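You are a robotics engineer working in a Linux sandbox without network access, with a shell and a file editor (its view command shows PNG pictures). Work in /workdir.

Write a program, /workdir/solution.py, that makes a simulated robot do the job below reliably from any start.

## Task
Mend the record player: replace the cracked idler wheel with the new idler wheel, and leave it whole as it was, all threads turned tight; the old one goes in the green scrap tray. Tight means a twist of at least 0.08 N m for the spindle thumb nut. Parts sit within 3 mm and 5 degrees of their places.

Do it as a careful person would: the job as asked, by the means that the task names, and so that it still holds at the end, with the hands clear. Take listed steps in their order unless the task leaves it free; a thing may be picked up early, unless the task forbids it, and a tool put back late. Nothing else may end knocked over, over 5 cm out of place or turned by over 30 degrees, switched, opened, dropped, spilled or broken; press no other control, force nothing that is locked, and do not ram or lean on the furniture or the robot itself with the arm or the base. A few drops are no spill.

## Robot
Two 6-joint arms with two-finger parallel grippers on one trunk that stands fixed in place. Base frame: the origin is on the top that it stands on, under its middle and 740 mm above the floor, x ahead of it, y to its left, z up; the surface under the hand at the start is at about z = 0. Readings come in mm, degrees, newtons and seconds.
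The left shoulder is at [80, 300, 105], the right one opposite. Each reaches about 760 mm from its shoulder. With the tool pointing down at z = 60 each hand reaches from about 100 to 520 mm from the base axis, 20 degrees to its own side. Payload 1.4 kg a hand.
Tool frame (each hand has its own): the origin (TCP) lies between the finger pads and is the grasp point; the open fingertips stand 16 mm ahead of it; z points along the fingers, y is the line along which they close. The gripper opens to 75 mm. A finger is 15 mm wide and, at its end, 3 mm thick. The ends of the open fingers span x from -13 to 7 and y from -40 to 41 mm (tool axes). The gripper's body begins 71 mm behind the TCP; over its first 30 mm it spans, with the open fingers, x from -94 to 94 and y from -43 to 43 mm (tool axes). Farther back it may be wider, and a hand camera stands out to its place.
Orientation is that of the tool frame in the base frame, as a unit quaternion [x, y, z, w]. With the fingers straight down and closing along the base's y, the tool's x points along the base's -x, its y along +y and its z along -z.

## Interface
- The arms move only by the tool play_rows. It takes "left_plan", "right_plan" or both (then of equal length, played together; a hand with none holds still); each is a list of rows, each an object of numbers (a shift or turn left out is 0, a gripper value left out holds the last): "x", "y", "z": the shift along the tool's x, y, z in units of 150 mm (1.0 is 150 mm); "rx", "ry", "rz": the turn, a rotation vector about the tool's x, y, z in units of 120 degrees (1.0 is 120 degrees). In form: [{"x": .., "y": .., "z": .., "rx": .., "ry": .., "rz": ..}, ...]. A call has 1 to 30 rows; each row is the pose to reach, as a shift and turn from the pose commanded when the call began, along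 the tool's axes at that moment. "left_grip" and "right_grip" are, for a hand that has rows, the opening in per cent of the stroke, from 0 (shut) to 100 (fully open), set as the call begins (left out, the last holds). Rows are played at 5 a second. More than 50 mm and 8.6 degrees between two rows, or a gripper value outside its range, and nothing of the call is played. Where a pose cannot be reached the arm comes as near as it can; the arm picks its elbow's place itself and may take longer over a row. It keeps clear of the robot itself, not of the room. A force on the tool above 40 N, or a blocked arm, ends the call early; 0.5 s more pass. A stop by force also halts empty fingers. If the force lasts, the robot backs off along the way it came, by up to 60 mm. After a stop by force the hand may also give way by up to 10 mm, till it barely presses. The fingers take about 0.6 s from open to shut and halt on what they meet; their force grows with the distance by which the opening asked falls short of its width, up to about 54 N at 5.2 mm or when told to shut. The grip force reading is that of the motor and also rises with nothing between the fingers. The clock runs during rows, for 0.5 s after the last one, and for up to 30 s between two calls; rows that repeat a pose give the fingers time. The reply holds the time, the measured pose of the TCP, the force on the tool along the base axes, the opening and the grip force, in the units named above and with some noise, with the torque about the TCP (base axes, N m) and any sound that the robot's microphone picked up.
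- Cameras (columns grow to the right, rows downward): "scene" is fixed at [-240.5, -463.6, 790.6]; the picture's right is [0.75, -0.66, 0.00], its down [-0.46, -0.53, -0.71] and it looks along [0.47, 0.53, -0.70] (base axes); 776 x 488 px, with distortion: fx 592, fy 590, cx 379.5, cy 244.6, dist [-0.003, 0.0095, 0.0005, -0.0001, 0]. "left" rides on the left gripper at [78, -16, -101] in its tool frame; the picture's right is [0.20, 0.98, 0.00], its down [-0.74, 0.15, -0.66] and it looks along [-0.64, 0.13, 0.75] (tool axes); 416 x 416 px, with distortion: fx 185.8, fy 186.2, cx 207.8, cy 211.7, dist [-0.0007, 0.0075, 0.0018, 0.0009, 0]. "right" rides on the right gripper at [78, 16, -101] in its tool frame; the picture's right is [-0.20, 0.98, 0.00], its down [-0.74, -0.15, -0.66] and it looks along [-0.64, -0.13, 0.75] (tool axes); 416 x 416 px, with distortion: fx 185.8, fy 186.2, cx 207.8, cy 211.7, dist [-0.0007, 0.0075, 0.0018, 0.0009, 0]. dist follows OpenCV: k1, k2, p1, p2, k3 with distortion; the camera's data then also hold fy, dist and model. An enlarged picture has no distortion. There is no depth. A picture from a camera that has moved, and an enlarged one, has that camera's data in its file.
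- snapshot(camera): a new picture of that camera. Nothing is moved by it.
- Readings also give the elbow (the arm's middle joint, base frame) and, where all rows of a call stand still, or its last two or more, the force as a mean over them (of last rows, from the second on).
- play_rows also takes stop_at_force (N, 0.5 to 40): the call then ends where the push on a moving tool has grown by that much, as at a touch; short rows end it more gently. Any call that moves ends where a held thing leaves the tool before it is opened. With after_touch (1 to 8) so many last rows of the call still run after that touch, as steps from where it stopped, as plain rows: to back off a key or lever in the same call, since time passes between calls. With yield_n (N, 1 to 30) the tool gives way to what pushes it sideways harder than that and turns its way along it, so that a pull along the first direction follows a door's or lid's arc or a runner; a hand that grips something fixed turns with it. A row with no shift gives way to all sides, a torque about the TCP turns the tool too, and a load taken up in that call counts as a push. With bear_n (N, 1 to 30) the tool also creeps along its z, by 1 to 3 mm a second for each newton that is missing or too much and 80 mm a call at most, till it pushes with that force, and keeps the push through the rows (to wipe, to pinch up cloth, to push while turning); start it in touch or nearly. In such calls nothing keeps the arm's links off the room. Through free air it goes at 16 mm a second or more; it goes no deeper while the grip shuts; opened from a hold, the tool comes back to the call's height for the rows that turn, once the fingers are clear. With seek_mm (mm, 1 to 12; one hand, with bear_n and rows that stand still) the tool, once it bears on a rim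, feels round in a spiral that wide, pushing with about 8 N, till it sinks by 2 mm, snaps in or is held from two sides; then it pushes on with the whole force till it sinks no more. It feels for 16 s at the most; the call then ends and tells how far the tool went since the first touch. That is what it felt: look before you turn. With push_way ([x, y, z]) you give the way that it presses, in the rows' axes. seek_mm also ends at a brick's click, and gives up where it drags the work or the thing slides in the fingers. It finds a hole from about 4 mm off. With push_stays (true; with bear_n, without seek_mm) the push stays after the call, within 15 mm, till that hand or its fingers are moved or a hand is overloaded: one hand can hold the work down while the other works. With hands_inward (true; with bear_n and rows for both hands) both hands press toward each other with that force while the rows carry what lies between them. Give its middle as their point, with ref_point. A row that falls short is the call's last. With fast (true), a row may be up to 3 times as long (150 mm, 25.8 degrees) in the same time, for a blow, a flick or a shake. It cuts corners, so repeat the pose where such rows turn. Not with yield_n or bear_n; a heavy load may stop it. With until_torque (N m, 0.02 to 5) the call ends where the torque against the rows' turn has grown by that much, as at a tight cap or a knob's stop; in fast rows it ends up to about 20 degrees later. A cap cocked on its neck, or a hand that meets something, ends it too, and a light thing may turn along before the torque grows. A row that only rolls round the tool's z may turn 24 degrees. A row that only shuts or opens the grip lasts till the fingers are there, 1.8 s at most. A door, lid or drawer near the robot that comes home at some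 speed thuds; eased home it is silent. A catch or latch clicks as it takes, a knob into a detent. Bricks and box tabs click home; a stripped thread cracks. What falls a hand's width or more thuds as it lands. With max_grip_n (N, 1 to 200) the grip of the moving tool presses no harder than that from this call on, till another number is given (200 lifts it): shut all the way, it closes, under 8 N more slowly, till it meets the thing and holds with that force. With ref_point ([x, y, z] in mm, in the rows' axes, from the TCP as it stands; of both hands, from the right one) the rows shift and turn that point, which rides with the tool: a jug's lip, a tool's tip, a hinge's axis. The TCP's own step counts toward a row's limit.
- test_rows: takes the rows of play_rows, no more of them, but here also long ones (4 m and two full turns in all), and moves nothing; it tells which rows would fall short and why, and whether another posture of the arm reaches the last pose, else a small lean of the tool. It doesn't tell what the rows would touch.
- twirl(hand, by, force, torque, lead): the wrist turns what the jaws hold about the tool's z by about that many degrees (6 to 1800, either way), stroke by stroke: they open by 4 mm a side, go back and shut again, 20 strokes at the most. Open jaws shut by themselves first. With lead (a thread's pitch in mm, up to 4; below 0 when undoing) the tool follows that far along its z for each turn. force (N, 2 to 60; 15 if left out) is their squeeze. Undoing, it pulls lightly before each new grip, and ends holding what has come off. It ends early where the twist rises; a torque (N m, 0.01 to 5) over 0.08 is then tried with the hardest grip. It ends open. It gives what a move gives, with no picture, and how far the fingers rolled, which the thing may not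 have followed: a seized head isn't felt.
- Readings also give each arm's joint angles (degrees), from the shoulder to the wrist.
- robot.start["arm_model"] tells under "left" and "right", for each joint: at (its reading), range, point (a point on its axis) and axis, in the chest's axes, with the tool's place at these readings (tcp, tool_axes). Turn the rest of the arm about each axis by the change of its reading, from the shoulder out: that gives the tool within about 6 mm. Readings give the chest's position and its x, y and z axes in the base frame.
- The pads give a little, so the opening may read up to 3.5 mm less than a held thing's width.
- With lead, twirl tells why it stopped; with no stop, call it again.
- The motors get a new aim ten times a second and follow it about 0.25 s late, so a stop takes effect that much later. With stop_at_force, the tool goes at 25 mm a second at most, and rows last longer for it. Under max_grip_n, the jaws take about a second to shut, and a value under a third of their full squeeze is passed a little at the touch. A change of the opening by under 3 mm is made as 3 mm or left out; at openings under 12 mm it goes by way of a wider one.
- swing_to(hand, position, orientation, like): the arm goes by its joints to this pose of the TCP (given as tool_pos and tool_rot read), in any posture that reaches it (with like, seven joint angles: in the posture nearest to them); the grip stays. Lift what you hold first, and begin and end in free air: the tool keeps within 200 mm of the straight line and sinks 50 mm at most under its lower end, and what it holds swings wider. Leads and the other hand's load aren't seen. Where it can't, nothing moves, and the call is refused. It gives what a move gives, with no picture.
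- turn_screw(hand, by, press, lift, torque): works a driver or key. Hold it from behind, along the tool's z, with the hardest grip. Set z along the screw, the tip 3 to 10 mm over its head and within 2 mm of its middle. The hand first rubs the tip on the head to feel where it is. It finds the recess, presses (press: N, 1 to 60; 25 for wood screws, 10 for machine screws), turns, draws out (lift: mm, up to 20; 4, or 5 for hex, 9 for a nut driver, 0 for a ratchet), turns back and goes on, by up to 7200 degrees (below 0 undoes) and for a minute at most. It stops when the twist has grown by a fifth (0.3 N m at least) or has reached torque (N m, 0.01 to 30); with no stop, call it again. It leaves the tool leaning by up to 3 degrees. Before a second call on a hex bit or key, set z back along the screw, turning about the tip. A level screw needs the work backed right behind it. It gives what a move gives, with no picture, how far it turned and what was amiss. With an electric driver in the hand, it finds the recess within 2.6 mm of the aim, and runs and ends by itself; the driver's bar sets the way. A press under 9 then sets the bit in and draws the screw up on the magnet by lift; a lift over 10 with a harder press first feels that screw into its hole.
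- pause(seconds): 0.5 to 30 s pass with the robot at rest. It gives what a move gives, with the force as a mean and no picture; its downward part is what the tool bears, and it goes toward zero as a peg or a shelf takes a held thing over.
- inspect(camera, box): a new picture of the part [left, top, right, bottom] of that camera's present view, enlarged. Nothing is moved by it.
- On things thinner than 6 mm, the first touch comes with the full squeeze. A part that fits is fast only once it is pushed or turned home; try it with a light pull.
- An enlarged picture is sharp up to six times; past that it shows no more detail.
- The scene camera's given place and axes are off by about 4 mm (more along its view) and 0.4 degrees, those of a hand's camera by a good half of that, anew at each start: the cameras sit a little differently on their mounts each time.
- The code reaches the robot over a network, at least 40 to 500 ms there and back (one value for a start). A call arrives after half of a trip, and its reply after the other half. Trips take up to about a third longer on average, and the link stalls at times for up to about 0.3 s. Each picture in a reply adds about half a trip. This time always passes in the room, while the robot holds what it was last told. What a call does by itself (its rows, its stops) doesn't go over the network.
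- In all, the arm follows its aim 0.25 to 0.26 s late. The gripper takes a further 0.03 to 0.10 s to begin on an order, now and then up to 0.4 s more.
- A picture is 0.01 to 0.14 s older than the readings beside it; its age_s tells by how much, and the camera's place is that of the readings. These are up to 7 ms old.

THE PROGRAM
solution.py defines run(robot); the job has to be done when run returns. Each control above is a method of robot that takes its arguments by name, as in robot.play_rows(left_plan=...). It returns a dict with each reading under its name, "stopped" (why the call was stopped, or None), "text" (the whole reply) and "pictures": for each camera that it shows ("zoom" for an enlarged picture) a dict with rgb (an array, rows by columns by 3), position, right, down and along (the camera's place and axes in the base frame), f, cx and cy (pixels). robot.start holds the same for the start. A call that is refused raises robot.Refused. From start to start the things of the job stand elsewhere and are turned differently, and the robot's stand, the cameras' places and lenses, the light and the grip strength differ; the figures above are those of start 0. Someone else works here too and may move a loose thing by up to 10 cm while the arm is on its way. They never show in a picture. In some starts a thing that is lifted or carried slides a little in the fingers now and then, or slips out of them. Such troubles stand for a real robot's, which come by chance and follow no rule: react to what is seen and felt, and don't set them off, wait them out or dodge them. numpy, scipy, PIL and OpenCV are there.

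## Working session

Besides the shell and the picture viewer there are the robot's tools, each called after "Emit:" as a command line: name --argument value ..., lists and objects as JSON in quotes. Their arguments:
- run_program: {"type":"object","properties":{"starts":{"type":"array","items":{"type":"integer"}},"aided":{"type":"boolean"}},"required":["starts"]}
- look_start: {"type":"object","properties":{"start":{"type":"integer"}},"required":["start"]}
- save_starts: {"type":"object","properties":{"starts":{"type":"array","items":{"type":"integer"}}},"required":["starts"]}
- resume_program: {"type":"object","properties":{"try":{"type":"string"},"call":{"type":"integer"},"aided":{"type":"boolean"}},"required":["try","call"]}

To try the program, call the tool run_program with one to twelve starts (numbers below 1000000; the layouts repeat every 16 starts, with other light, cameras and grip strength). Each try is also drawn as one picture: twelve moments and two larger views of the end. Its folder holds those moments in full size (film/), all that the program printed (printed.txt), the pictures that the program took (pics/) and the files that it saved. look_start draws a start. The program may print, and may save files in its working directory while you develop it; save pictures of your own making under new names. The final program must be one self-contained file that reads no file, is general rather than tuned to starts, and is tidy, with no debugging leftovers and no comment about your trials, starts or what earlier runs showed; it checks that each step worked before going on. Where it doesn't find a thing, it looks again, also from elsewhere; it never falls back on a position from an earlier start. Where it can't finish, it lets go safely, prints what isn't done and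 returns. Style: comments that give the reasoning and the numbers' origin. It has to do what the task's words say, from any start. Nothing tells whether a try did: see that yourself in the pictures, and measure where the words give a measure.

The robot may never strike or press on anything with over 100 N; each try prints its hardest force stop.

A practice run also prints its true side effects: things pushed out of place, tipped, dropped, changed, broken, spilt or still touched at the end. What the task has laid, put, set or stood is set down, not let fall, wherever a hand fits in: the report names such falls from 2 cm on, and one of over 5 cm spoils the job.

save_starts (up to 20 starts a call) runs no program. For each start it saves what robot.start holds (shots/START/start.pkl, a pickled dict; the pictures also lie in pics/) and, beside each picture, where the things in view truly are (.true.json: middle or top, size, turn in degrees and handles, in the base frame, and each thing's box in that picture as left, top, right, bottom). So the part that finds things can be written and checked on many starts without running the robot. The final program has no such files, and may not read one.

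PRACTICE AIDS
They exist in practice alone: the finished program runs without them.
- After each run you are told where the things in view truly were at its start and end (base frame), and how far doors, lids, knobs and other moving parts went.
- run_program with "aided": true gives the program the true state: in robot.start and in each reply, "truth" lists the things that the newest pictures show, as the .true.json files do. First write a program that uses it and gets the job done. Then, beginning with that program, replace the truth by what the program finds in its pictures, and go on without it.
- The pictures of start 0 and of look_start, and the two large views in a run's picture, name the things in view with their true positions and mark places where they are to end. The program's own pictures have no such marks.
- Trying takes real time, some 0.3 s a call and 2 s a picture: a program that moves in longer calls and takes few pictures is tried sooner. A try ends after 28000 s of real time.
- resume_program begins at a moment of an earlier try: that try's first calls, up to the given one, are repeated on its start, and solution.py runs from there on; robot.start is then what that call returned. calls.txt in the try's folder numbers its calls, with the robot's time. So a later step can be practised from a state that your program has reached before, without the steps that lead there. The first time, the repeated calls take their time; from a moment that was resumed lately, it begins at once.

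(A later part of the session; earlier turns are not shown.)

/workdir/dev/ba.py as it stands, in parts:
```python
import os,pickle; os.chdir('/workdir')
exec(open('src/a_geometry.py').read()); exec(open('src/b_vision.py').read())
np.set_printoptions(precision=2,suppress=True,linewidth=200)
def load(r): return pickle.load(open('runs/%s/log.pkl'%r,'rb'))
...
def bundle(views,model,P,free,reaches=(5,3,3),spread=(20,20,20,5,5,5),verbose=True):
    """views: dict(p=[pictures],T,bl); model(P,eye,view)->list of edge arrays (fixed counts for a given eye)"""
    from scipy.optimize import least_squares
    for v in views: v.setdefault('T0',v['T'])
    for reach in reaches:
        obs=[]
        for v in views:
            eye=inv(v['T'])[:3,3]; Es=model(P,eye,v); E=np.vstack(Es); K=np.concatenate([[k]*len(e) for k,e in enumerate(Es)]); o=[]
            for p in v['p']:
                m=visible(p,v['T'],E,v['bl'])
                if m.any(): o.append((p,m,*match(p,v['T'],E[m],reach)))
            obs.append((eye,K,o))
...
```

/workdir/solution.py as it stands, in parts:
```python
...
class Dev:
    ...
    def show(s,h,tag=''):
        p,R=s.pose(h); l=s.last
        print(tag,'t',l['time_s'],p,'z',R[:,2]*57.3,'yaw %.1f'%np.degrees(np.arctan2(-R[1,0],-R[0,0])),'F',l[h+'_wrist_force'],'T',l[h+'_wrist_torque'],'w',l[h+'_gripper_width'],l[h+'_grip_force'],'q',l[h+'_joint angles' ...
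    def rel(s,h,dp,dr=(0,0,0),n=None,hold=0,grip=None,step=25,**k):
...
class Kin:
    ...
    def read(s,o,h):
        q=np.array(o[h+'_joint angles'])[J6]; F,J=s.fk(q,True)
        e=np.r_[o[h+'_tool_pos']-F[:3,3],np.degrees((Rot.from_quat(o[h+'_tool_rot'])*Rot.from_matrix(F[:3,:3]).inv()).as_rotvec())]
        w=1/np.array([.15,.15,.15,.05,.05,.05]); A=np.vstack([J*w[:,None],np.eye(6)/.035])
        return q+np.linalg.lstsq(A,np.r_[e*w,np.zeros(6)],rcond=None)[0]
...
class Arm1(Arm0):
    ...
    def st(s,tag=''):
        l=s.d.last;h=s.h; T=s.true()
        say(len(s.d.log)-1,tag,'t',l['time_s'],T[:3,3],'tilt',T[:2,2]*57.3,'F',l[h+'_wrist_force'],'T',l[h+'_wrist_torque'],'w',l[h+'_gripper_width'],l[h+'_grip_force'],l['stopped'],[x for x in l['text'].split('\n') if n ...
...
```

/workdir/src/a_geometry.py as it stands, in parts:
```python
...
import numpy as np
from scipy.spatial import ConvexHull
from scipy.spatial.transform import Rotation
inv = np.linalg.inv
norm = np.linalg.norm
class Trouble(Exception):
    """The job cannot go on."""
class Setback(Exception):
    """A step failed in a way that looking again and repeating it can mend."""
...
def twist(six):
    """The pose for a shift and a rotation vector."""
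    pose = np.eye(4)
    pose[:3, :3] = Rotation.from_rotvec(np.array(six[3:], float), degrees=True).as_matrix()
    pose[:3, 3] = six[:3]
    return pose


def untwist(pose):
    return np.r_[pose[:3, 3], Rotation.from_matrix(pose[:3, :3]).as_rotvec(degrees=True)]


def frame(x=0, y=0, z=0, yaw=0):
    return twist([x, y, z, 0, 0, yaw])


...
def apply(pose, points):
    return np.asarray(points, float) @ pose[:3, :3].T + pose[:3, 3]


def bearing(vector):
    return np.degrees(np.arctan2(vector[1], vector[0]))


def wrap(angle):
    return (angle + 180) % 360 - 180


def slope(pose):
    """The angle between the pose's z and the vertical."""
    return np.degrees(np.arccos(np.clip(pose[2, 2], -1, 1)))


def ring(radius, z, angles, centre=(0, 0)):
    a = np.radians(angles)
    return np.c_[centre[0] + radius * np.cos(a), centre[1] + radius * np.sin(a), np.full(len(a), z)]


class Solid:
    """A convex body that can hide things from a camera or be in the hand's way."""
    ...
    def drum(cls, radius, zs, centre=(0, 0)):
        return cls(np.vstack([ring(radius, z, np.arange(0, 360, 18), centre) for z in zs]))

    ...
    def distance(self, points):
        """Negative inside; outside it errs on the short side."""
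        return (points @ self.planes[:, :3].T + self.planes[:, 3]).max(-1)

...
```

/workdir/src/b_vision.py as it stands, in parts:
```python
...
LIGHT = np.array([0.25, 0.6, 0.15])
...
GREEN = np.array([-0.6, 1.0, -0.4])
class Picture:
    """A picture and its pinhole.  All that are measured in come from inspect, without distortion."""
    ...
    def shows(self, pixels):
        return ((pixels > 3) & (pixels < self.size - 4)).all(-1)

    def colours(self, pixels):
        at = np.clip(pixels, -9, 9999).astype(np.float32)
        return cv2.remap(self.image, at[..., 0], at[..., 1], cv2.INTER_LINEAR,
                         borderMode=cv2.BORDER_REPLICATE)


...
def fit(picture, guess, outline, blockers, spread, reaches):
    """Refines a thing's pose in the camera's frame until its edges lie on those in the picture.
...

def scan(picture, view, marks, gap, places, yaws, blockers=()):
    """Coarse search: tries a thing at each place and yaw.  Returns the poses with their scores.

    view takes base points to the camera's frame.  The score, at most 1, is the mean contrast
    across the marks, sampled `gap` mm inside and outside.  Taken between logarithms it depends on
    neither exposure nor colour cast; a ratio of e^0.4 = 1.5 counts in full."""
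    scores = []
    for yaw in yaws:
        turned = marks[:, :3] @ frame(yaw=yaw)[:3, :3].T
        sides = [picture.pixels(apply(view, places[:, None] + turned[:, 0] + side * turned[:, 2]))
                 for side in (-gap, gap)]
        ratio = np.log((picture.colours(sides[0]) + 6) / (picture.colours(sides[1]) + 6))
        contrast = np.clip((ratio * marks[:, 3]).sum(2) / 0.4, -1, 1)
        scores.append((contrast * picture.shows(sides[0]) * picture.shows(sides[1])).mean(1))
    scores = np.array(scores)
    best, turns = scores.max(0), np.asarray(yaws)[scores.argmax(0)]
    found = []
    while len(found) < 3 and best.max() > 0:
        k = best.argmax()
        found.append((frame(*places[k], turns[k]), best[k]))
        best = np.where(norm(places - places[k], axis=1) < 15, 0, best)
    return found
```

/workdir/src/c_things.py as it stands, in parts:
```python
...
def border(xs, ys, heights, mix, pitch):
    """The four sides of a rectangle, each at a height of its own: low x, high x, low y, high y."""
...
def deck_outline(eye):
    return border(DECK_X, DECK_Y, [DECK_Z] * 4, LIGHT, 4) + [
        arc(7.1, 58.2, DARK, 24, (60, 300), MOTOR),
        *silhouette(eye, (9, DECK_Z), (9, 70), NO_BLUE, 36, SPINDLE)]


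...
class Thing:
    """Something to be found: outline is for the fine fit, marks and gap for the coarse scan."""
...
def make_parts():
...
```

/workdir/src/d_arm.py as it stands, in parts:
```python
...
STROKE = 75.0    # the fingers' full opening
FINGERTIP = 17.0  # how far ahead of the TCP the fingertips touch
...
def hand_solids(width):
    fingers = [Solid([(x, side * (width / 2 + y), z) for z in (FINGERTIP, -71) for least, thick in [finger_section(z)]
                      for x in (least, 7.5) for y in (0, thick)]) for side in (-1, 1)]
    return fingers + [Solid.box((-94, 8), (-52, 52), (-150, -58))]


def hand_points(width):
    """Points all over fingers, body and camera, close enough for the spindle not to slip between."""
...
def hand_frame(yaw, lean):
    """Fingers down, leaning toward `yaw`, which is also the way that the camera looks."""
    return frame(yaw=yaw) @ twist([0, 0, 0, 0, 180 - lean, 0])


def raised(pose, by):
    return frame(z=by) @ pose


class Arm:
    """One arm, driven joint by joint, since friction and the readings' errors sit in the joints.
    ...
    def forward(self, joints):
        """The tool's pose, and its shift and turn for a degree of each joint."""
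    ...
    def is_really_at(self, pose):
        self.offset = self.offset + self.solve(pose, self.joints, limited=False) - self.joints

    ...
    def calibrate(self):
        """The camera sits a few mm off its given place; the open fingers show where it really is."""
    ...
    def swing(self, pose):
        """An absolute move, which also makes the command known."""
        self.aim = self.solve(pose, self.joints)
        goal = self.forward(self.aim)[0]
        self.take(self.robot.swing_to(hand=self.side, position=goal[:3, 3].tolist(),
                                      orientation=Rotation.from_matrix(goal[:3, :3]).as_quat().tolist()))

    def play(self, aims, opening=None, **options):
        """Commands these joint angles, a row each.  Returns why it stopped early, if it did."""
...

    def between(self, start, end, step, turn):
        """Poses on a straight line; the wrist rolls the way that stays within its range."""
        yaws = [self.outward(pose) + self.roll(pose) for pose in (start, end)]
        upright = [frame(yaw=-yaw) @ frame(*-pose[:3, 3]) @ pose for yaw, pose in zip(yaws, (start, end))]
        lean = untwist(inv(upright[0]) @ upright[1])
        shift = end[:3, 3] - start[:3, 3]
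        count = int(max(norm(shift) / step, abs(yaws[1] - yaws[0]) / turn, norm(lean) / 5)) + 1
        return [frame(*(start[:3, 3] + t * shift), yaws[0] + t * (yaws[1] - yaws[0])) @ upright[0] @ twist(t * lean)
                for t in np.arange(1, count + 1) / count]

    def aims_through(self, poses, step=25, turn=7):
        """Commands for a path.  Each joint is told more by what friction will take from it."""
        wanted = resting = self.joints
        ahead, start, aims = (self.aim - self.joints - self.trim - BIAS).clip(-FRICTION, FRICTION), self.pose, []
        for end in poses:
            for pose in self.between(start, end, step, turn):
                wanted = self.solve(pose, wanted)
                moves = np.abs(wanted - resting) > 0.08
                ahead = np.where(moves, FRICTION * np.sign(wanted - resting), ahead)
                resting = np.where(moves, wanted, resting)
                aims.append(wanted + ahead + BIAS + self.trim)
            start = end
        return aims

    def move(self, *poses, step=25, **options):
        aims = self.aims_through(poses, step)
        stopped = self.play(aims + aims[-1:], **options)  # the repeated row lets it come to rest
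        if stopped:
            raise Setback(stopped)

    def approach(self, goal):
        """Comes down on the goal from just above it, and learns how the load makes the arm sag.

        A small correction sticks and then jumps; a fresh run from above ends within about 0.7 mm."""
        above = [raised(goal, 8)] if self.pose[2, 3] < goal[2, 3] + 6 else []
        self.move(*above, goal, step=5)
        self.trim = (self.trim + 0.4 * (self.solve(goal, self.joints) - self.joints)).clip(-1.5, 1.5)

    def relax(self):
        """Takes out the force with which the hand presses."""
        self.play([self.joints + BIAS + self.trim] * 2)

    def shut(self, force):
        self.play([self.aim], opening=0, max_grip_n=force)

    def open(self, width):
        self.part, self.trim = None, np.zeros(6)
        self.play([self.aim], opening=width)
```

```bash
cd /workdir && python3 - <<'EOF'
s=open('src/d_arm.py').read()
a=s.index("    def between(self"); b=s.index("    def aims_through")
s=s[:a]+'''    def between(self, start, end, step, turn=7):
        """Poses from one to another.  The way curves round the arm's foot, and so keeps off it."""
        foot = self.pivots[0] * [1, 1, 0]
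        ends = np.array([[norm((pose[:3, 3] - foot)[:2]), self.outward(pose), pose[2, 3], self.roll(pose)]
                         for pose in (start, end)])

        def upright(radius, outward, z, roll):
            return frame(*foot, outward) @ frame(radius, 0, z, roll)

        first = inv(upright(*ends[0])) @ start
        lean = untwist(inv(first) @ inv(upright(*ends[1])) @ end)
        change = ends[1] - ends[0]
        count = int(max(norm(end[:3, 3] - start[:3, 3]) / step, abs(change[1] + change[3]) / turn, norm(lean) / 5)) + 1
        return [upright(*(ends[0] + t * change)) @ first @ twist(t * lean) for t in np.arange(1, count + 1) / count]

'''+s[b:]
open('src/d_arm.py','w').write(s)
s=open('src/b_vision.py').read()
s=s.replace("def scan(picture, view, marks, gap, places, yaws, blockers=()):","def scan(picture, view, thing, places, yaws=(0,)):")
s=s.replace('''    scores = []
    for yaw in yaws:
        turned = marks[:, :3] @ frame(yaw=yaw)[:3, :3].T
        sides = [picture.pixels(apply(view, places[:, None] + turned[:, 0] + side * turned[:, 2]))
                 for side in (-gap, gap)]
        ratio = np.log((picture.colours(sides[0]) + 6) / (picture.colours(sides[1]) + 6))
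        contrast = np.clip((ratio * marks[:, 3]).sum(2) / 0.4, -1, 1)
        scores.append((contrast * picture.shows(sides[0]) * picture.shows(sides[1])).mean(1))
    scores = np.array(scores)
''','''    def score(batch, yaw):
        point, _, outward = (thing.marks[:, :3] @ frame(yaw=yaw)[:3, :3].T).transpose(1, 0, 2)
        inside, outside = (picture.pixels(apply(view, batch[:, None] + point + side * thing.gap * outward))
                           for side in (-1, 1))
        ratio = np.log((picture.colours(inside) + 6) / (picture.colours(outside) + 6))
        contrast = np.clip((ratio * thing.marks[:, 3]).sum(2) / 0.4, -1, 1)
        return (contrast * picture.shows(inside) * picture.shows(outside)).mean(1)

    batches = np.array_split(places, len(places) // 5000 + 1)
    scores = np.array([np.concatenate([score(batch, yaw) for batch in batches]) for yaw in yaws])
''').replace("across the marks, sampled `gap` mm inside and outside.","across the thing's marks, sampled inside and outside.")
s+='''def grid(centre, half, pitch):
    """Places in a square round the centre, at its height."""
    steps = np.arange(-(half // pitch), half // pitch + 1) * pitch
    return np.array([(x, y, 0) for x in steps for y in steps]) + centre


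'''
open('src/b_vision.py','w').write(s)
s=open('src/a_geometry.py').read()
s=s.replace("from scipy.spatial import ConvexHull","from scipy.optimize import least_squares\nfrom scipy.spatial import ConvexHull")
open('src/a_geometry.py','w').write(s)
EOF
cat > src/e_bench.py <<'EOF'
# ------------------------------------------------------------- what is where on the bench

GOOD_FIT = 0.6  # a right fit meets 80 to 100 % of the edges in view, a wrong one under half
LOOK_HEIGHT = 155  # of the TCP: the fingers clear the player, and the wrist is still upright
# Places to look from when a thing is not where it was, for each hand.
TOURS = {"left": [(240, 90), (250, 230), (270, 330), (160, 130), (330, 40), (200, -20), (380, 220)],
         "right": [(160, -170), (260, -170), (90, -120), (210, -30), (220, 60), (330, -100), (270, -290)]}


class Bench:
    """Keeps track of the player, its parts and the tray, and looks for them."""

    def __init__(self, robot):
        self.robot = robot
        self.arms = {side: Arm(robot, side) for side in ("left", "right")}
        self.nut, self.platter, self.clip, self.old_wheel, self.new_wheel = self.parts = make_parts()
        for part in self.parts[:4]:
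            part.seated = True
        self.player = Thing("record player", 190, self.player_outline,
                            border(DECK_X, DECK_Y, [DECK_Z] * 4, LIGHT, 12), 7, PLAYER_SOLIDS)
        a, b = TRAY_HALF
        walls = [Solid.box((x - 1, x + 1), (1 - b, b - 1), (1, TRAY_TOP - 1)) for x in (2 - a, a - 2)] + \
                [Solid.box((1 - a, a - 1), (y - 1, y + 1), (1, TRAY_TOP - 1)) for y in (2 - b, b - 2)]
        self.tray = Thing("scrap tray", 66, tray_outline, border((-a, a), (-b, b), [12] * 4, GREEN, 10), 11, walls)

    # ---- the model

    def player_outline(self, eye):
        edges = deck_outline(eye)
        for part in (self.platter, self.old_wheel, self.new_wheel):
            if part.seated:
                place = np.array([*part.pin, part.seat])
                shift = np.vstack([place, np.zeros((3, 3))])
                edges += [arcs + shift for arcs in part.outline(eye - place)]
        return edges

    def on_pin(self, part, height, yaw=0):
        return self.player.pose @ frame(*part.pin, height, yaw - bearing(self.player.pose[:3, 0]))

    def place_player(self, pose):
        """What is on the player goes along with it."""
        for part in self.parts:
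            if self.player.pose is None:
                part.pose = pose @ frame(*part.pin, part.seat) if part.seated else None
            elif part.pose is not None and part.pose[2, 3] > DECK_Z - 10:
                part.pose = pose @ inv(self.player.pose) @ part.pose
        self.player.pose = pose

    def solids(self, but=None):
        return [solid.moved(thing.pose) for thing in (self.player, self.tray, *self.parts)
                if thing.pose is not None and thing is not but for solid in thing.solids]

    def blockers(self, arm, but=None):
        """All that can hide an edge from a hand's camera, in that camera's frame."""
        in_hand = hand_solids(max(arm.width, arm.part.width) if arm.part else arm.width)
        if arm.part and arm.part is not but:
            in_hand += [solid.moved(arm.hold) for solid in arm.part.solids]
        return [solid.moved(arm.mount) for solid in in_hand] + [solid.moved(arm.view) for solid in self.solids(but)]

    def resting_places(self, thing, places):
        """These places, each at the height of the surface that is there."""
        places = places * [1, 1, 0]
        if not isinstance(thing, Part):
            return places
        if thing is self.platter and self.player.pose is None:
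            return places + [0, 0, thing.seat]
        tops = [(self.player, DECK_X, DECK_Y, DECK_Z)]
        if self.tray.pose is not None:
            tops.append((self.tray, (-TRAY_HALF[0], TRAY_HALF[0]), (-TRAY_HALF[1], TRAY_HALF[1]), TRAY_FLOOR))
        for support, xs, ys, z in tops:
            x, y, _ = apply(inv(support.pose), places).T
            places[(x > xs[0]) & (x < xs[1]) & (y > ys[0]) & (y < ys[1]), 2] = z
        for part, radius, top in ((self.old_wheel, 20, 8), (self.new_wheel, 20, 8), (self.platter, 78, 26),
                                  (self.platter, 19, 40)):
            if part is not thing and part.pose is not None:
                over = norm(places[:, :2] - part.pose[:2, 3], axis=1) < radius
                places[over, 2] = np.maximum(places[over, 2], part.pose[2, 3] + top)
        return places

    # ---- moving about

    def clearance(self, arm, poses, opening, but=None):
        """How near the hand and its load come to anything."""
        points = hand_points(opening)
        if arm.part:
            underside = [ring(radius, 0, np.linspace(0, 360, int(radius) + 2))
                         for radius in np.arange(arm.part.radius, 0, -6)]
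            points = np.vstack([points, apply(arm.hold, np.vstack(underside))])
        points = np.vstack([apply(pose, points) for pose in poses])
        # What lies wholly below the hand is what it works on, not something in its way.
        return min((solid.distance(points).min() for solid in self.solids(but) + ROBOT_SOLIDS
                    if solid.corners[:, 2].max() > points[:, 2].min() - 2), default=np.inf)

    def best_turn(self, arm, pose_for, opening, but=None):
        """Of the poses pose_for(yaw), the one with room enough that rolls the wrist least."""
        outward, best, best_score = arm.outward(pose_for(0)), None, -np.inf
        for roll in sorted(range(-105, 106, 15), key=abs):
            pose = pose_for(outward + roll)
            score = min(self.clearance(arm, [pose, raised(pose, 25)], opening, but), 12) - abs(roll) / 60
            if score > best_score and arm.reaches(pose):
                best, best_score = pose, score
        return best

    def travel(self, arm, goal, opening=None):
        """Goes to a pose in free air, no higher than needed, so that a slip is a short fall."""
        start, width = arm.pose, max(arm.width, opening or 0)
        for height in np.r_[np.arange(max(start[2, 3], goal[2, 3]), 170, 8), 172]:
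            corners = [raised(pose, height - pose[2, 3]) for pose in (start, goal)]
            way = corners[:1] + arm.between(*corners, step=12)
            if self.clearance(arm, [raised(pose, -8) for pose in way], width) > 3:
                break
        corners = [corner for corner, end in zip(corners, (start, goal)) if abs(corner[2, 3] - end[2, 3]) > 1]
        arm.move(*corners, goal, opening=opening)

    def look_from(self, arm, place):
        """Takes the camera over a place; False if the arm cannot."""
        lean = 10 if norm((place - arm.pivots[0])[:2]) > 340 else 0
        pose = self.best_turn(arm, lambda yaw: frame(*place[:2], LOOK_HEIGHT - 2 * lean) @ hand_frame(yaw, 2 * lean),
                              STROKE)
        if pose is not None:
            self.travel(arm, pose, None if arm.part else STROKE)
        return pose is not None

    # ---- seeing

    def fit_player(self, arm, picture, pose, rough):
        """The player's pose in the camera's frame, or None."""
        guess = arm.view @ pose
        blockers = self.blockers(arm) if self.player.pose is not None else self.blockers(arm) + [
            solid.moved(guess) for solid in PLAYER_SOLIDS + [s.moved(frame(z=self.platter.seat)) for s in self.platter.solids]]
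        spread = (15, 15, 15, 4, 4, 4) if rough else (3, 3, 3, 0.7, 0.7, 0.7)
        # A wide search can catch on the wrong one of parallel edges, so a narrow one competes.
        seen, share = max((fit(picture, guess, self.player.outline, blockers, spread, reaches)
                           for reaches in ((16, 12, 8, 5, 3, 3), (8, 5, 3, 3), (4, 3, 2.5))), key=lambda found: found[1])
        LOG("  player", arm.side, "share %.2f" % share, untwist(inv(arm.pose) @ pose @ inv(seen) @ arm.mount), pic=picture, T=seen, mount=arm.mount, w=arm.width, state=[p.seated for p in self.parts], held=arm.part and arm.part.name, hold=arm.hold) #dev
        return seen if share > GOOD_FIT else None

    def sight_player(self, arm):
        """Searches the camera's view for the player; returns its pose in the camera's frame."""
        picture, view = arm.picture(), arm.view
        below = arm.pose[:3, 3] * [1, 1, 0]
        if self.platter.seated:
            hubs = scan(picture, view, self.platter, grid(below + [0, 0, self.platter.seat], 160, 4))
            searches = [(grid(hub[:3, 3] * [1, 1, 0], 16, 4), range(0, 360, 4)) for hub, _ in hubs]
        else:
            searches = [(grid(below, 160, 5), bearing(self.player.pose[:3, 0]) + np.arange(-40, 41, 4))]
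        last = self.player.pose
        for places, yaws in searches:
            for pose, _ in scan(picture, view, self.player, places, yaws)[:2]:
                if last is not None:
                    self.place_player(pose)
                seen = self.fit_player(arm, picture, pose, rough=True)
                if last is not None:
                    self.place_player(last)
                if seen is not None:
                    return seen
        return None

    def find_player(self, arm):
        """Returns the tool's true pose in the player's frame, from wherever that was found."""
        for place in self.lookouts(self.platter if self.player.pose is None else self.player, arm):
            if self.look_from(arm, place):
                seen = self.sight_player(arm)
                if seen is not None:
                    return inv(seen) @ arm.mount
        raise Trouble("the record player is not to be found")

    def survey(self, arm):
        """Finds the player and, from three turns of the wrist, tells its place from the arm's errors."""
        looks = []

        def misfit(unknown):
            player = frame(unknown[6], unknown[7], 0, unknown[8])
            gaps = [arm.gap(arm.forward(joints + unknown[:6])[0], player @ tool) for joints, tool in looks]
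            # A look is good to 1 mm and 0.4 degrees; the joints are off by some 2 degrees.
            return np.r_[np.ravel(gaps / np.array([1] * 3 + [0.4] * 3)), unknown[:6] / 2]

        for roll in (None, 70, -70):
            if roll is None:
                tool = self.find_player(arm)
            else:
                over = self.on_pin(self.nut, LOOK_HEIGHT)
                self.travel(arm, over @ hand_frame(arm.outward(over) + roll, 0))
                seen = self.fit_player(arm, arm.picture(), self.player.pose, rough=True)
                if seen is None:
                    raise Setback("the record player is no longer where it was")
                tool = inv(seen) @ arm.mount
            looks.append((arm.joints, tool))
            rough = arm.pose @ inv(tool)
            unknown = least_squares(misfit, np.r_[arm.offset, rough[:2, 3], bearing(rough[:3, 0])]).x
            self.place_player(frame(unknown[6], unknown[7], 0, unknown[8]))
            arm.is_really_at(self.player.pose @ tool)
            LOG("survey", unknown) #dev

    def regain_player(self, arm):
        """For an arm that has not seen the player yet, or has lost it."""
        tool = self.find_player(arm)
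        pose = arm.pose @ inv(tool)
        moved = untwist(inv(self.player.pose) @ pose)
        # Up to 35 mm and 8 degrees may be the arm's own error; beyond that the player was moved.
        if norm(moved[:2]) > 35 or abs(moved[5]) > 8:
            self.place_player(frame(*pose[:2, 3], 0, bearing(pose[:3, 0])))
        arm.is_really_at(self.player.pose @ tool)

    def look(self, arm):
        """Corrects the arm's pose by the player.  Returns the picture."""
        picture = arm.picture()
        seen = self.fit_player(arm, picture, self.player.pose, rough=False)
        if seen is None:
            arm.oriented = False
            raise Setback("the record player is not where it was")
        arm.is_really_at(self.player.pose @ inv(seen) @ arm.mount)
        return picture

    def measure(self, arm, thing, guess, spread, search):
        """Fits a thing in an enlarged picture, within `search` mm of a guess.  Its pose, or None."""
        picture = arm.picture(apply(guess, (0, 0, 5)), thing.radius + search + 4)
        pixel_mm = apply(arm.view, guess[:3, 3])[2] / picture.focal[0]
        blockers = self.blockers(arm, but=thing)
        starts = [guess]
        for pose, _ in scan(picture, arm.view, thing, grid(guess[:3, 3], search, max(1, thing.gap / 4)),
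                            [bearing(guess[:3, 0])])[:1]:
            starts.append(frame(*(pose - guess)[:3, 3]) @ guess)
        reaches = np.maximum(np.array([3, 2, 1, 0.5, 0.4]) / pixel_mm, 3)
        seen, share = max((fit(picture, arm.view @ start, thing.outline, blockers, spread, reaches)
                           for start in starts), key=lambda found: found[1])
        pose = inv(arm.view) @ seen
        LOG("  measure", thing.name, "share %.2f" % share, arm.gap(guess, pose), pic=picture, T=seen, mount=arm.mount, w=arm.width, name=thing.name, view=arm.view, held=arm.part is thing) #dev
        return pose if share > GOOD_FIT else None

    def locate(self, arm, thing, search=12):
        """Measures a resting thing anew.  False if it is not there."""
        on_player = thing.pose[2, 3] > DECK_Z - 10
        if on_player:
            self.look(arm)
        # Next to the player its height is known; on the bench the arm's error adds to it.
        spread = (10, 10, 0.2, 0.1, 0.1, 0.01) if on_player else (10, 10, 1.5, 0.3, 0.3, 0.01)
        if thing is self.tray:
            spread = (10, 10, 1.5, 0.3, 0.3, 10)
        pose = self.measure(arm, thing, thing.pose, spread, search)
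        if pose is not None:
            thing.pose = frame(*pose[:3, 3], bearing(pose[:3, 0]))
        return pose is not None

    def check_hold(self, arm):
        """Measures how the part now lies in the fingers, where it may have slid."""
        part = arm.part
        pose = self.measure(arm, part, arm.pose @ arm.hold, (1, 1, 1, 1, 1, 0.01), 8)
        if pose is not None:
            arm.hold = inv(arm.pose) @ pose
            LOG("  hold", (inv(arm.hold))[:3, 3], "slope %.1f" % slope(pose)) #dev
        return pose is not None

    def scene_guesses(self, thing):
        """Where the fixed camera sees something like it."""
        lens = Picture(self.robot.start["pictures"]["scene"])
        places = grid((220, 0, 0), 400, max(2.5, thing.gap / 2))
        places = places[(places[:, 0] > -40) & (places[:, 0] < 460)]
        pixels = lens.pixels(apply(inv(lens.pose), places))
        box = np.r_[pixels.min(0).clip(0), np.minimum(pixels.max(0), lens.size)]
        picture = Picture(self.robot.inspect(camera="scene", box=box.tolist())["pictures"]["zoom"])
        found = scan(picture, inv(picture.pose), thing, self.resting_places(thing, places), self.yaws_of(thing))
        LOG("  scene", thing.name, [(p[:3, 3].round(), round(float(s), 2)) for p, s in found]) #dev
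        return [pose[:3, 3] for pose, score in found if score > 0.4]

    def yaws_of(self, thing):
        if thing is self.tray:
            return range(0, 180, 15)
        if thing is self.player:
            return bearing(thing.pose[:3, 0]) + np.arange(-40, 41, 8)
        return [0 if thing.pose is None else bearing(thing.pose[:3, 0])]

    def lookouts(self, thing, arm):
        """Places to look from: where it last was, where the fixed camera has it, then all about."""
        if thing.pose is not None:
            yield thing.pose[:3, 3]
        yield from self.scene_guesses(thing)
        yield from (np.array([x, y, 0]) for x, y in TOURS[arm.side])

    def find(self, arm, thing):
        """Searches for a loose thing until a close look confirms it."""
        for place in self.lookouts(thing, arm):
            if not self.look_from(arm, place):
                continue
            places = self.resting_places(thing, grid(place, 140, max(1.5, thing.gap / 2)))
            found = scan(arm.picture(), arm.view, thing, places, self.yaws_of(thing))
            LOG("  find", thing.name, place, [(p[:3, 3].round(), round(float(s), 2)) for p, s in found]) #dev
            for guess, score in found:
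                spread = (10, 10, 3, 0.5, 0.5, 10 if thing is self.tray else 0.01)
                pose = self.measure(arm, thing, guess, spread, 6) if score > 0.35 else None
                if pose is not None:
                    thing.pose = frame(*pose[:2, 3], guess[2, 3], bearing(pose[:3, 0]))
                    return
        raise Trouble(f"the {thing.name} is not to be found")


EOF
cat > src/f_job.py <<'EOF'
# ------------------------------------------------------------------------------ the job

STROKE_ROLL = 100  # the wrist rolls 118 degrees either way; the rest is for its errors


class Job(Bench):
    """The steps of the repair.  Each can be begun again from whatever a setback left."""

    # ---- taking and putting down

    def grasp_pose(self, part, yaw):
        lean = np.radians(part.lean)
        lowest = FINGERTIP * np.cos(lean) + 7 * np.sin(lean)  # leaning dips a corner of the fingertip
        return frame(*part.pose[:3, 3]) @ frame(z=part.tips + lowest) @ hand_frame(yaw, part.lean)

    def close_on(self, arm, part, force):
        arm.shut(force)
        LOG("shut", part.name, arm.width) #dev
        if not part.width - 4.5 < arm.width < part.width + 2:
            arm.open(min(STROKE, part.width + 20))
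            raise Setback(f"the fingers did not close on the {part.name}")

    def reach_for(self, arm, part, yaw, tries=4):
        """Brings the open fingers round a part, to within 1.5 mm sideways and 1 mm in height."""
        for _ in range(tries):
            arm.approach(self.grasp_pose(part, yaw))
            if not self.locate(arm, part):
                raise Setback(f"the {part.name} is not where it was")
            gap = arm.gap(arm.pose, self.grasp_pose(part, yaw))
            LOG("reach", gap) #dev
            if norm(gap[:2]) < 1.5 and abs(gap[2]) < 1:
                return

    def pick(self, arm, part):
        """Grips a part where it rests and lifts it clear."""
        opening = min(STROKE, part.width + 18)
        if not part.seated:
            self.find(arm, part)
        pose = self.best_turn(arm, lambda yaw: self.grasp_pose(part, yaw), opening, but=part)
        if pose is None:
            raise Trouble(f"the {part.name} is out of reach")
        yaw = arm.outward(pose) + arm.roll(pose)
        self.travel(arm, raised(pose, 35), opening)
        if not self.locate(arm, part, search=20):
            raise Setback(f"the {part.name} is not where it was")
        arm.move(raised(self.grasp_pose(part, yaw), 12), step=10)
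        if not self.locate(arm, part):
            raise Setback(f"the {part.name} is not where it was")
        self.reach_for(arm, part, yaw)
        self.close_on(arm, part, part.squeeze)
        self.take_up(arm, part)
        self.lift(arm, part)

    def take_up(self, arm, part):
        """While it still rests, its height is known, so one picture fixes how it is held."""
        self.locate(arm, part, search=6)
        arm.part, arm.hold, arm.trim = part, inv(arm.pose) @ part.pose, np.zeros(6)
        part.pose, part.seated = None, False
        LOG("  hold", (inv(arm.hold))[:3, 3]) #dev

    def height_of_load(self, arm):
        return (arm.pose @ arm.hold)[2, 3]

    def lift(self, arm, part):
        start, height = arm.pose, self.height_of_load(arm)
        on_pin = norm((start @ arm.hold - self.on_pin(part, 0))[:2, 3]) < 4 and height > DECK_Z
        rise = (part.entry + 10 if on_pin else height + 15) - height
        arm.move(raised(start, max(rise, 15)), step=5)
        LOG("lifted", self.height_of_load(arm) - height, rise, arm.reply.get("heard")) #dev

    def load_at(self, arm, place, yaw):
        """The tool's pose that has the load upright at a place."""
        heading = bearing(inv(arm.hold)[:3, 1]) - 90
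        return frame(*place, yaw - heading) @ inv(arm.hold)

    def bring(self, arm, place, above, opening):
        """Carries the load over a place; returns the yaw at which there is room to let go there."""
        pose = self.best_turn(arm, lambda yaw: self.load_at(arm, place, yaw), opening)
        if pose is None:
            raise Trouble(f"the place for the {arm.part.name} is out of reach")
        self.travel(arm, raised(pose, above))
        return arm.outward(pose) + arm.roll(pose)

    def press(self, arm, goal, lag):
        """Lowers the hand toward a goal and past it, until it is held `lag` mm behind its command.

        The arm is a spring of about 0.8 N/mm, which tells a touch better than the force readings."""
        depth = lag + 2
        for _ in range(4):
            arm.move(raised(goal, -depth), step=4)
            behind = arm.pose[2, 3] - (goal[2, 3] - depth)
            LOG("press", depth, "behind %.1f" % behind, "load z %.1f" % self.height_of_load(arm), arm.reply.get("heard"), arm.reply[arm.side + "_wrist_force"]) #dev
            if behind > lag:
                return
            depth += lag + 2 - behind
        raise Setback(f"the {arm.part.name} found nothing to rest on")

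    def let_go(self, arm, opening):
        part = arm.part
        arm.relax()
        pose = arm.pose @ arm.hold
        arm.open(opening)
        part.pose = frame(*pose[:3, 3], bearing(pose[:3, 0]))
        arm.move(raised(arm.pose, 30), step=8)

    def set_down(self, arm, place, yaw):
        part = arm.part
        self.check_hold(arm)
        goal = self.load_at(arm, place, yaw)
        arm.move(raised(goal, 8), step=12)
        self.press(arm, goal, 4.5)
        self.let_go(arm, min(STROKE, part.width + 12))
        part.pose[2, 3] = place[2]

    def free_place(self, radius, taken=()):
        """The roomiest place on the bench beside the left arm."""
        places = grid((250, 250, 16), 110, 5)
        room = np.min([solid.distance(places) for solid in self.solids() + ROBOT_SOLIDS + list(taken)], 0) - radius
        # A part may overhang the bench's edge, but its middle keeps well back from it.
        room = np.minimum(room, BENCH_LEFT - 35 - radius / 4 - places[:, 1])
        # Near the arm's foot, the hand's camera would meet the upper arm.
        room = np.minimum(room, norm(places - self.arms["left"].pivots[0] * [1, 1, 0], axis=1) - 150)
        return places[room.argmax()] * [1, 1, 0]

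    # ---- fitting a part on its pin

    def start_on_pin(self, arm, yaw, bite):
        """Gets the load's bore `bite` mm onto its pin."""
        part = arm.part
        # The picture tells least about how far ahead of the camera the load is, so misses try that way.
        for ahead in (0, 0, 1.2, -1.2, 2.2, -2.2):
            def at(height):
                return self.load_at(arm, apply(self.on_pin(part, height, yaw), (ahead, 0, 0)), yaw)

            self.look(arm)
            self.check_hold(arm)
            for _ in range(5):
                arm.approach(at(part.entry + 4))
                self.look(arm)
                self.check_hold(arm)
                gap = arm.gap(arm.pose @ arm.hold, at(part.entry + 4) @ arm.hold)
                LOG("align", gap) #dev
                if norm(gap[:2]) < 0.8:
                    break
            arm.move(at(part.entry - 8), step=2)
            self.look(arm)
            self.check_hold(arm)
            LOG("entered", part.entry - self.height_of_load(arm), arm.gap(arm.pose @ arm.hold, at(0) @ arm.hold)[[0, 1, 3, 4]], arm.reply.get("heard")) #dev
            if self.height_of_load(arm) < part.entry - bite:
                return
            arm.move(at(part.entry + 12), step=5)
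        raise Setback(f"the {part.name} does not go on")

    def fit_part(self, part, lag):
        arm, opening = self.arms[part.side], min(STROKE, part.width + 12)
        if arm.part is not part:
            self.pick(arm, part)
        seat = self.on_pin(part, part.seat)[:3, 3]
        yaw = self.bring(arm, seat, part.entry + 14 - part.seat, opening)
        self.start_on_pin(arm, yaw, 3.5)
        self.press(arm, self.load_at(arm, seat, yaw), lag)
        self.let_go(arm, opening)
        part.seated = True
        self.look(arm)
        pose = self.measure(arm, part, self.on_pin(part, part.seat), (0.2, 0.2, 5, 1, 1, 0.01), 1)
        LOG("seated", None if pose is None else untwist(inv(self.on_pin(part, part.seat)) @ pose)) #dev
        part.pose = self.on_pin(part, part.seat, bearing(part.pose[:3, 0]))

    # ---- the thumb nut

    def nut_pose(self, roll, rise=0):
        arm = self.arms["left"]
        return raised(self.grasp_pose(self.nut, arm.outward(self.nut.pose) + roll), rise)

    def grip_nut(self, roll, force):
        """Rolls the open hand round to one end of a stroke and grips the nut on the spindle."""
        arm, nut = self.arms["left"], self.nut
        arm.play([arm.aim] + arm.aims_through([self.nut_pose(roll, 6)], turn=20), opening=44, fast=True)
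        for _ in range(4):
            arm.approach(self.nut_pose(roll))
            self.look(arm)
            pose = self.measure(arm, nut, nut.pose, (0.1, 0.1, 5, 0.1, 0.1, 0.01), 1)
            if pose is None:
                raise Setback("the thumb nut is not on the spindle")
            nut.pose = self.on_pin(nut, pose[2, 3])
            gap = arm.gap(arm.pose, self.nut_pose(roll))
            LOG("at nut z %.2f" % pose[2, 3], gap) #dev
            if norm(gap[:2]) < 2 and abs(gap[2]) < 1.5:
                break
        self.close_on(arm, nut, force)

    def comes_off(self):
        """Pulls with some 10 N.  On its thread the nut gives under 1 mm; free, it rises by 6 or more."""
        arm = self.arms["left"]
        before, aim = arm.pose, arm.aim
        arm.move(raised(before, 11), step=6)
        rise = arm.pose[2, 3] - before[2, 3]
        LOG("pull %.1f" % rise) #dev
        return rise > 3.5

    def unscrew(self):
        arm, nut = self.arms["left"], self.nut
        self.travel(arm, self.nut_pose(-STROKE_ROLL, 25), 44)
        self.look(arm)
        for _ in range(24):
            self.grip_nut(-STROKE_ROLL, nut.squeeze)
            hold = inv(arm.pose) @ nut.pose
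            arm.play(arm.aims_through([self.nut_pose(STROKE_ROLL, 0.5)], turn=16), fast=True)
            if nut.pose[2, 3] > nut.seat + 2 and self.comes_off():
                arm.part, arm.hold, nut.pose, nut.seated = nut, hold, None, False
                arm.move(raised(arm.pose, 10), step=5)
                return
        raise Trouble("the thumb nut does not come off")

    def screw_on(self):
        arm, nut = self.arms["left"], self.nut
        if arm.part is not nut:
            self.pick(arm, nut)
        top = self.on_pin(nut, nut.entry + 14)
        yaw = arm.outward(top) + STROKE_ROLL
        self.travel(arm, self.load_at(arm, top[:3, 3], yaw))
        self.start_on_pin(arm, yaw, 1.5)
        CHECKPOINT(self, "nut entered") #dev
        raise Trouble("not written")

    # ---- the steps

    def get_ready(self):
        for arm in self.arms.values():
            arm.swing(arm.home)
            arm.open(STROKE)
            arm.calibrate()
            LOG("mount", untwist(inv(inv(arm.lens.pose) @ arm.forward(Arm(self.robot, arm.side).joints)[0]) @ arm.mount)) #dev
        self.survey(self.arms["left"])

    def park(self, part, place):
        arm = self.arms[part.side]
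        yaw = self.bring(arm, place, 20, min(STROKE, part.width + 12))
        if place[2] > DECK_Z - 10:
            self.look(arm)
        self.set_down(arm, place, yaw)

    def remove_nut(self):
        arm = self.arms["left"]
        if self.nut.seated:
            self.unscrew()
        elif not arm.part:
            self.pick(arm, self.nut)
        for_platter = Solid.drum(self.platter.radius, (0, 40), self.free_place(self.platter.radius))
        self.park(self.nut, self.free_place(self.nut.radius, [for_platter]))

    def remove_platter(self):
        if not self.arms["left"].part:
            self.pick(self.arms["left"], self.platter)
        self.park(self.platter, self.free_place(self.platter.radius))

    def remove_clip(self):
        arm = self.arms["left"]
        if not arm.part:
            self.pick(arm, self.clip)
        self.park(self.clip, apply(self.player.pose, (-35, -40, DECK_Z)))
        self.travel(arm, arm.home)

    def scrap_old_wheel(self):
        arm = self.arms["right"]
        if not arm.part:
            self.regain_player(arm)
            self.find(arm, self.tray)
            self.pick(arm, self.old_wheel)
        yaw = self.bring(arm, apply(self.tray.pose, (0, 0, TRAY_FLOOR)), 45, 52)
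        self.locate(arm, self.tray)
        self.set_down(arm, apply(self.tray.pose, (0, 0, TRAY_FLOOR)), yaw)

    def fit_new_wheel(self):
        self.fit_part(self.new_wheel, 5)
        self.travel(self.arms["right"], self.arms["right"].home)

    def fit_clip(self):
        self.fit_part(self.clip, 22)

    def fit_platter(self):
        self.fit_part(self.platter, 5)

    def withdraw(self):
        for arm in self.arms.values():
            self.travel(arm, arm.home)

    def mend(self, first=0):
        steps = [self.get_ready, self.remove_nut, self.remove_platter, self.remove_clip, self.scrap_old_wheel,
                 self.fit_new_wheel, self.fit_clip, self.fit_platter, self.screw_on, self.withdraw]
        for index, step in list(enumerate(steps))[first:]:
            CHECKPOINT(self, index) #dev
            step()


def run(robot):
    Job(robot).mend()
EOF
cat > dev/wrap.py <<'EOF'


# ---------------------------------------------------------------- development wrapper
import pickle, traceback, copy
np.set_printoptions(precision=2, suppress=True, linewidth=250)
_D = dict(n=0, t=0, calls=[], fits=[], f=None)
def LOG(*a, pic=None, **k):
    if _D['f'] is None: _D['f'] = open('log.txt', 'w')
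    print('%d %.0fs' % (_D['n'], _D['t']), *a, file=_D['f'], flush=True)
    if pic is not None: _D['fits'].append(dict(call=_D['n'], tag=a[0].strip(), **k))
def _state(job):
    return dict(arms={s: {k: (v.name if k == 'part' and v else v) for k, v in a.__dict__.items() if k not in ('robot', 'lens')} for s, a in job.arms.items()},
                things={t.name: {k: v for k, v in t.__dict__.items() if k not in ('outline', 'solids', 'marks') and k in ('pose', 'seated', 'last', 'upturned')} for t in (job.player, job.tray, *job.parts)},
                job={k: v for k, v in job.__dict__.items() if isinstance(v, (int, float, bool, np.ndarray))})
def CHECKPOINT(job, tag):
    LOG('=== CHECKPOINT', tag)
    _D.setdefault('cp', {})[_D['n']] = (tag, copy.deepcopy(_state(job)))
class _Robot:
    def __init__(s, r, start): s.r = r; s.start = start; s.Refused = r.Refused
    def __getattr__(s, name):
        def call(**k):
            o = getattr(s.r, name)(**k); _D['n'] += 1; _D['t'] = o.get('time_s', _D['t']); _D['calls'].append((name, k, o))
            odd = [l for l in o['text'].split('\n') if l.strip() and not l.startswith(('left_', 'right_', 'chest', 'time_s', 'left joints', 'right joints'))] if name != 'inspect' else []
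            if odd: LOG('!!', name, odd)
            return o
        return call
_run = run
def run(robot):
    try:
        if RESUME is None:
            _D['calls'].append(('start', {}, robot.start)); _run(_Robot(robot, robot.start))
        else:
            old = pickle.load(open('/workdir/runs/%s/log.pkl' % RESUME[0], 'rb')); n = RESUME[1]
            _D['n'] = n; _D['calls'] = old['calls'][:n + 1]; _D['cp'] = {k: v for k, v in old['cp'].items() if k <= n}
            job = Job(_Robot(robot, old['calls'][0][2])); tag, st = old['cp'][n]
            things = {t.name: t for t in (job.player, job.tray, *job.parts)}
            for k, v in st['things'].items(): things[k].__dict__.update(v)
            for k, v in st['arms'].items(): job.arms[k].__dict__.update(v); job.arms[k].part = things.get(v['part'])
            job.__dict__.update(st['job'])
            EXPERIMENT(job, tag)
    except Exception:
        LOG(traceback.format_exc()); print(traceback.format_exc()[-200:])
    finally:
        pickle.dump({k: v for k, v in _D.items() if k != 'f'}, open('log.pkl', 'wb'))
def EXPERIMENT(job, tag): job.mend(tag)
EOF
cat > dev/mk.sh <<'EOF'
# usage: mk.sh [RUN CALL [experiment.py]] | mk.sh final
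cd /workdir
if [ "$1" = final ]; then cat src/[a-z]_*.py | grep -v '#dev$' > solution.py
else cat src/[a-z]_*.py dev/wrap.py > solution.py
  if [ -n "$1" ] && [ "$1" != - ]; then echo "RESUME = ('$1', $2)" >> solution.py; else echo "RESUME = None" >> solution.py; fi
  if [ -n "$3" ]; then cat dev/$3 >> solution.py; fi
fi
python3 -m py_compile solution.py; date
EOF
sh dev/mk.sh
```

```text
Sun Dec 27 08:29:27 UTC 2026
```

Emit:
run_program --starts '[0,2,9]' --aided true

```text
start 0: the program ran to its end; ended at 25 s after 19 calls; force stops 0; side effects: none; picture: runs/013_start0/film.png
truly, at the start (base frame, mm): portable record player middle [259.0, 67.0, 56.0], turned -96.0 degrees; new idler wheel middle [135.0, -215.0, 5.0], turned -92.0 degrees; turntable platter middle [266.0, 98.0, 82.0], turned -96.0 degrees; spindle thumb nut middle [266.0, 98.0, 108.0], turned -96.0 degrees; scrap top [263.0, -175.0, 4.0], turned -90.0 degrees; tent card middle [428.0, -400.0, 25.0], turned -90.0 degrees; green scrap tray middle [263.0, -175.0, 11.0], turned -90.0 degrees; finished oil lamp middle [448.0, -520.0, 111.0], turned -120.0 degrees; shade ring middle [208.0, -390.0, 5.0], turned -70.0 degrees; leaflet middle [521.0, 51.0, 133.0], turned -92.0 degrees
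truly, at the end (base frame, mm): portable record player middle [259.0, 67.0, 56.0], turned -96.0 degrees; new idler wheel middle [135.0, -215.0, 5.0], turned -92.0 degrees; turntable platter middle [266.0, 98.0, 82.0], turned -96.0 degrees; spindle thumb nut middle [266.0, 98.0, 108.0], turned -96.0 degrees; scrap top [263.0, -175.0, 4.0], turned -90.0 degrees; shade ring middle [208.0, -390.0, 5.0], turned -70.0 degrees; green scrap tray middle [263.0, -175.0, 11.0], turned -90.0 degrees; tent card middle [428.0, -400.0, 25.0], turned -90.0 degrees; leaflet middle [521.0, 51.0, 133.0], turned -92.0 degrees; lamp burner middle [81.0, -446.0, 20.0], turned 50.0 degrees; finished oil lamp middle [448.0, -520.0, 111.0], turned -120.0 degrees; china lamp font middle [178.0, -580.0, 48.0], turned -90.0 degrees
 ~~~~~~~~~~~~~^^^^^^^^^^^^^^^^^^^^^^^^^^^
  File "solution.py", line 1109, in grip_nut
    raise Setback("the thumb nut is not on the spindle")
<run_path>.Setback: the thumb nut is not on the spindle

start 2: the program ran to its end; ended at 27 s after 19 calls; force stops 0; side effects: none; picture: runs/013_start2/film.png
truly, at the start (base frame, mm): portable record player middle [250.0, 95.0, 56.0], turned -82.0 degrees; new idler wheel middle [61.0, -89.0, 5.0], turned -78.0 degrees; turntable platter middle [249.0, 128.0, 82.0], turned -82.0 degrees; spindle thumb nut middle [249.0, 128.0, 108.0], turned -82.0 degrees; scrap top [263.0, -175.0, 4.0], turned -90.0 degrees; tent card middle [428.0, -400.0, 25.0], turned -90.0 degrees; green scrap tray middle [263.0, -175.0, 11.0], turned -90.0 degrees; finished oil lamp middle [448.0, -520.0, 111.0], turned -120.0 degrees; shade ring middle [208.0, -390.0, 5.0], turned -70.0 degrees; leaflet middle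 [506.0, 64.0, 133.0], turned -85.0 degrees; china lamp font middle [178.0, -580.0, 48.0], turned -90.0 degrees; lamp burner middle [81.0, -446.0, 20.0], turned 50.0 degrees
truly, at the end (base frame, mm): portable record player middle [250.0, 95.0, 56.0], turned -82.0 degrees; new idler wheel middle [61.0, -89.0, 5.0], turned -78.0 degrees; turntable platter middle [249.0, 128.0, 82.0], turned -82.0 degrees; spindle thumb nut middle [249.0, 128.0, 108.0], turned -82.0 degrees; scrap top [263.0, -175.0, 4.0], turned -90.0 degrees; shade ring middle [208.0, -390.0, 5.0], turned -70.0 degrees; green scrap tray middle [263.0, -175.0, 11.0], turned -90.0 degrees; tent card middle [428.0, -400.0, 25.0], turned -90.0 degrees; leaflet middle [506.0, 64.0, 133.0], turned -85.0 degrees; finished oil lamp middle [448.0, -520.0, 111.0], turned -120.0 degrees; china lamp font middle [178.0, -580.0, 48.0], turned -90.0 degrees
 ~~~~~~~~~~~~~^^^^^^^^^^^^^^^^^^^^^^^^^^^
  File "solution.py", line 1109, in grip_nut
    raise Setback("the thumb nut is not on the spindle")
<run_path>.Setback: the thumb nut is not on the spindle

start 9: the program ran to its end; ended at 25 s after 15 calls; force stops 0; side effects: none; picture: runs/013_start9/film.png
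truly, at the start (base frame, mm): portable record player middle [230.0, 65.0, 56.0], turned -59.0 degrees; new idler wheel middle [142.0, -203.0, 5.0], turned -107.0 degrees; turntable platter middle [217.0, 95.0, 82.0], turned -59.0 degrees; spindle thumb nut middle [217.0, 95.0, 108.0], turned -59.0 degrees; scrap top [263.0, -175.0, 4.0], turned -90.0 degrees; tent card middle [428.0, -400.0, 25.0], turned -90.0 degrees; green scrap tray middle [263.0, -175.0, 11.0], turned -90.0 degrees; finished oil lamp middle [448.0, -520.0, 111.0], turned -120.0 degrees; leaflet middle [522.0, 83.0, 133.0], turned -91.0 degrees; shade ring middle [208.0, -390.0, 5.0], turned -70.0 degrees
truly, at the end (base frame, mm): portable record player middle [230.0, 65.0, 56.0], turned -59.0 degrees; new idler wheel middle [142.0, -203.0, 5.0], turned -107.0 degrees; turntable platter middle [217.0, 95.0, 82.0], turned -59.0 degrees; spindle thumb nut middle [217.0, 95.0, 108.0], turned -59.0 degrees; scrap top [263.0, -175.0, 4.0], turned -90.0 degrees; shade ring middle [208.0, -390.0, 5.0], turned -70.0 degrees; green scrap tray middle [263.0, -175.0, 11.0], turned -90.0 degrees; tent card middle [428.0, -400.0, 25.0], turned -90.0 degrees; lamp burner middle [81.0, -446.0, 20.0], turned 50.0 degrees; finished oil lamp middle [448.0, -520.0, 111.0], turned -120.0 degrees; leaflet middle [522.0, 83.0, 133.0], turned -91.0 degrees; china lamp font middle [178.0, -580.0, 48.0], turned -90.0 degrees
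crew
    self.look(arm)
    ~~~~~~~~~^^^^^
  File "solution.py", line 840, in look
    raise Setback("the record player is not where it was")
<run_path>.Setback: the record player is not where it was
```

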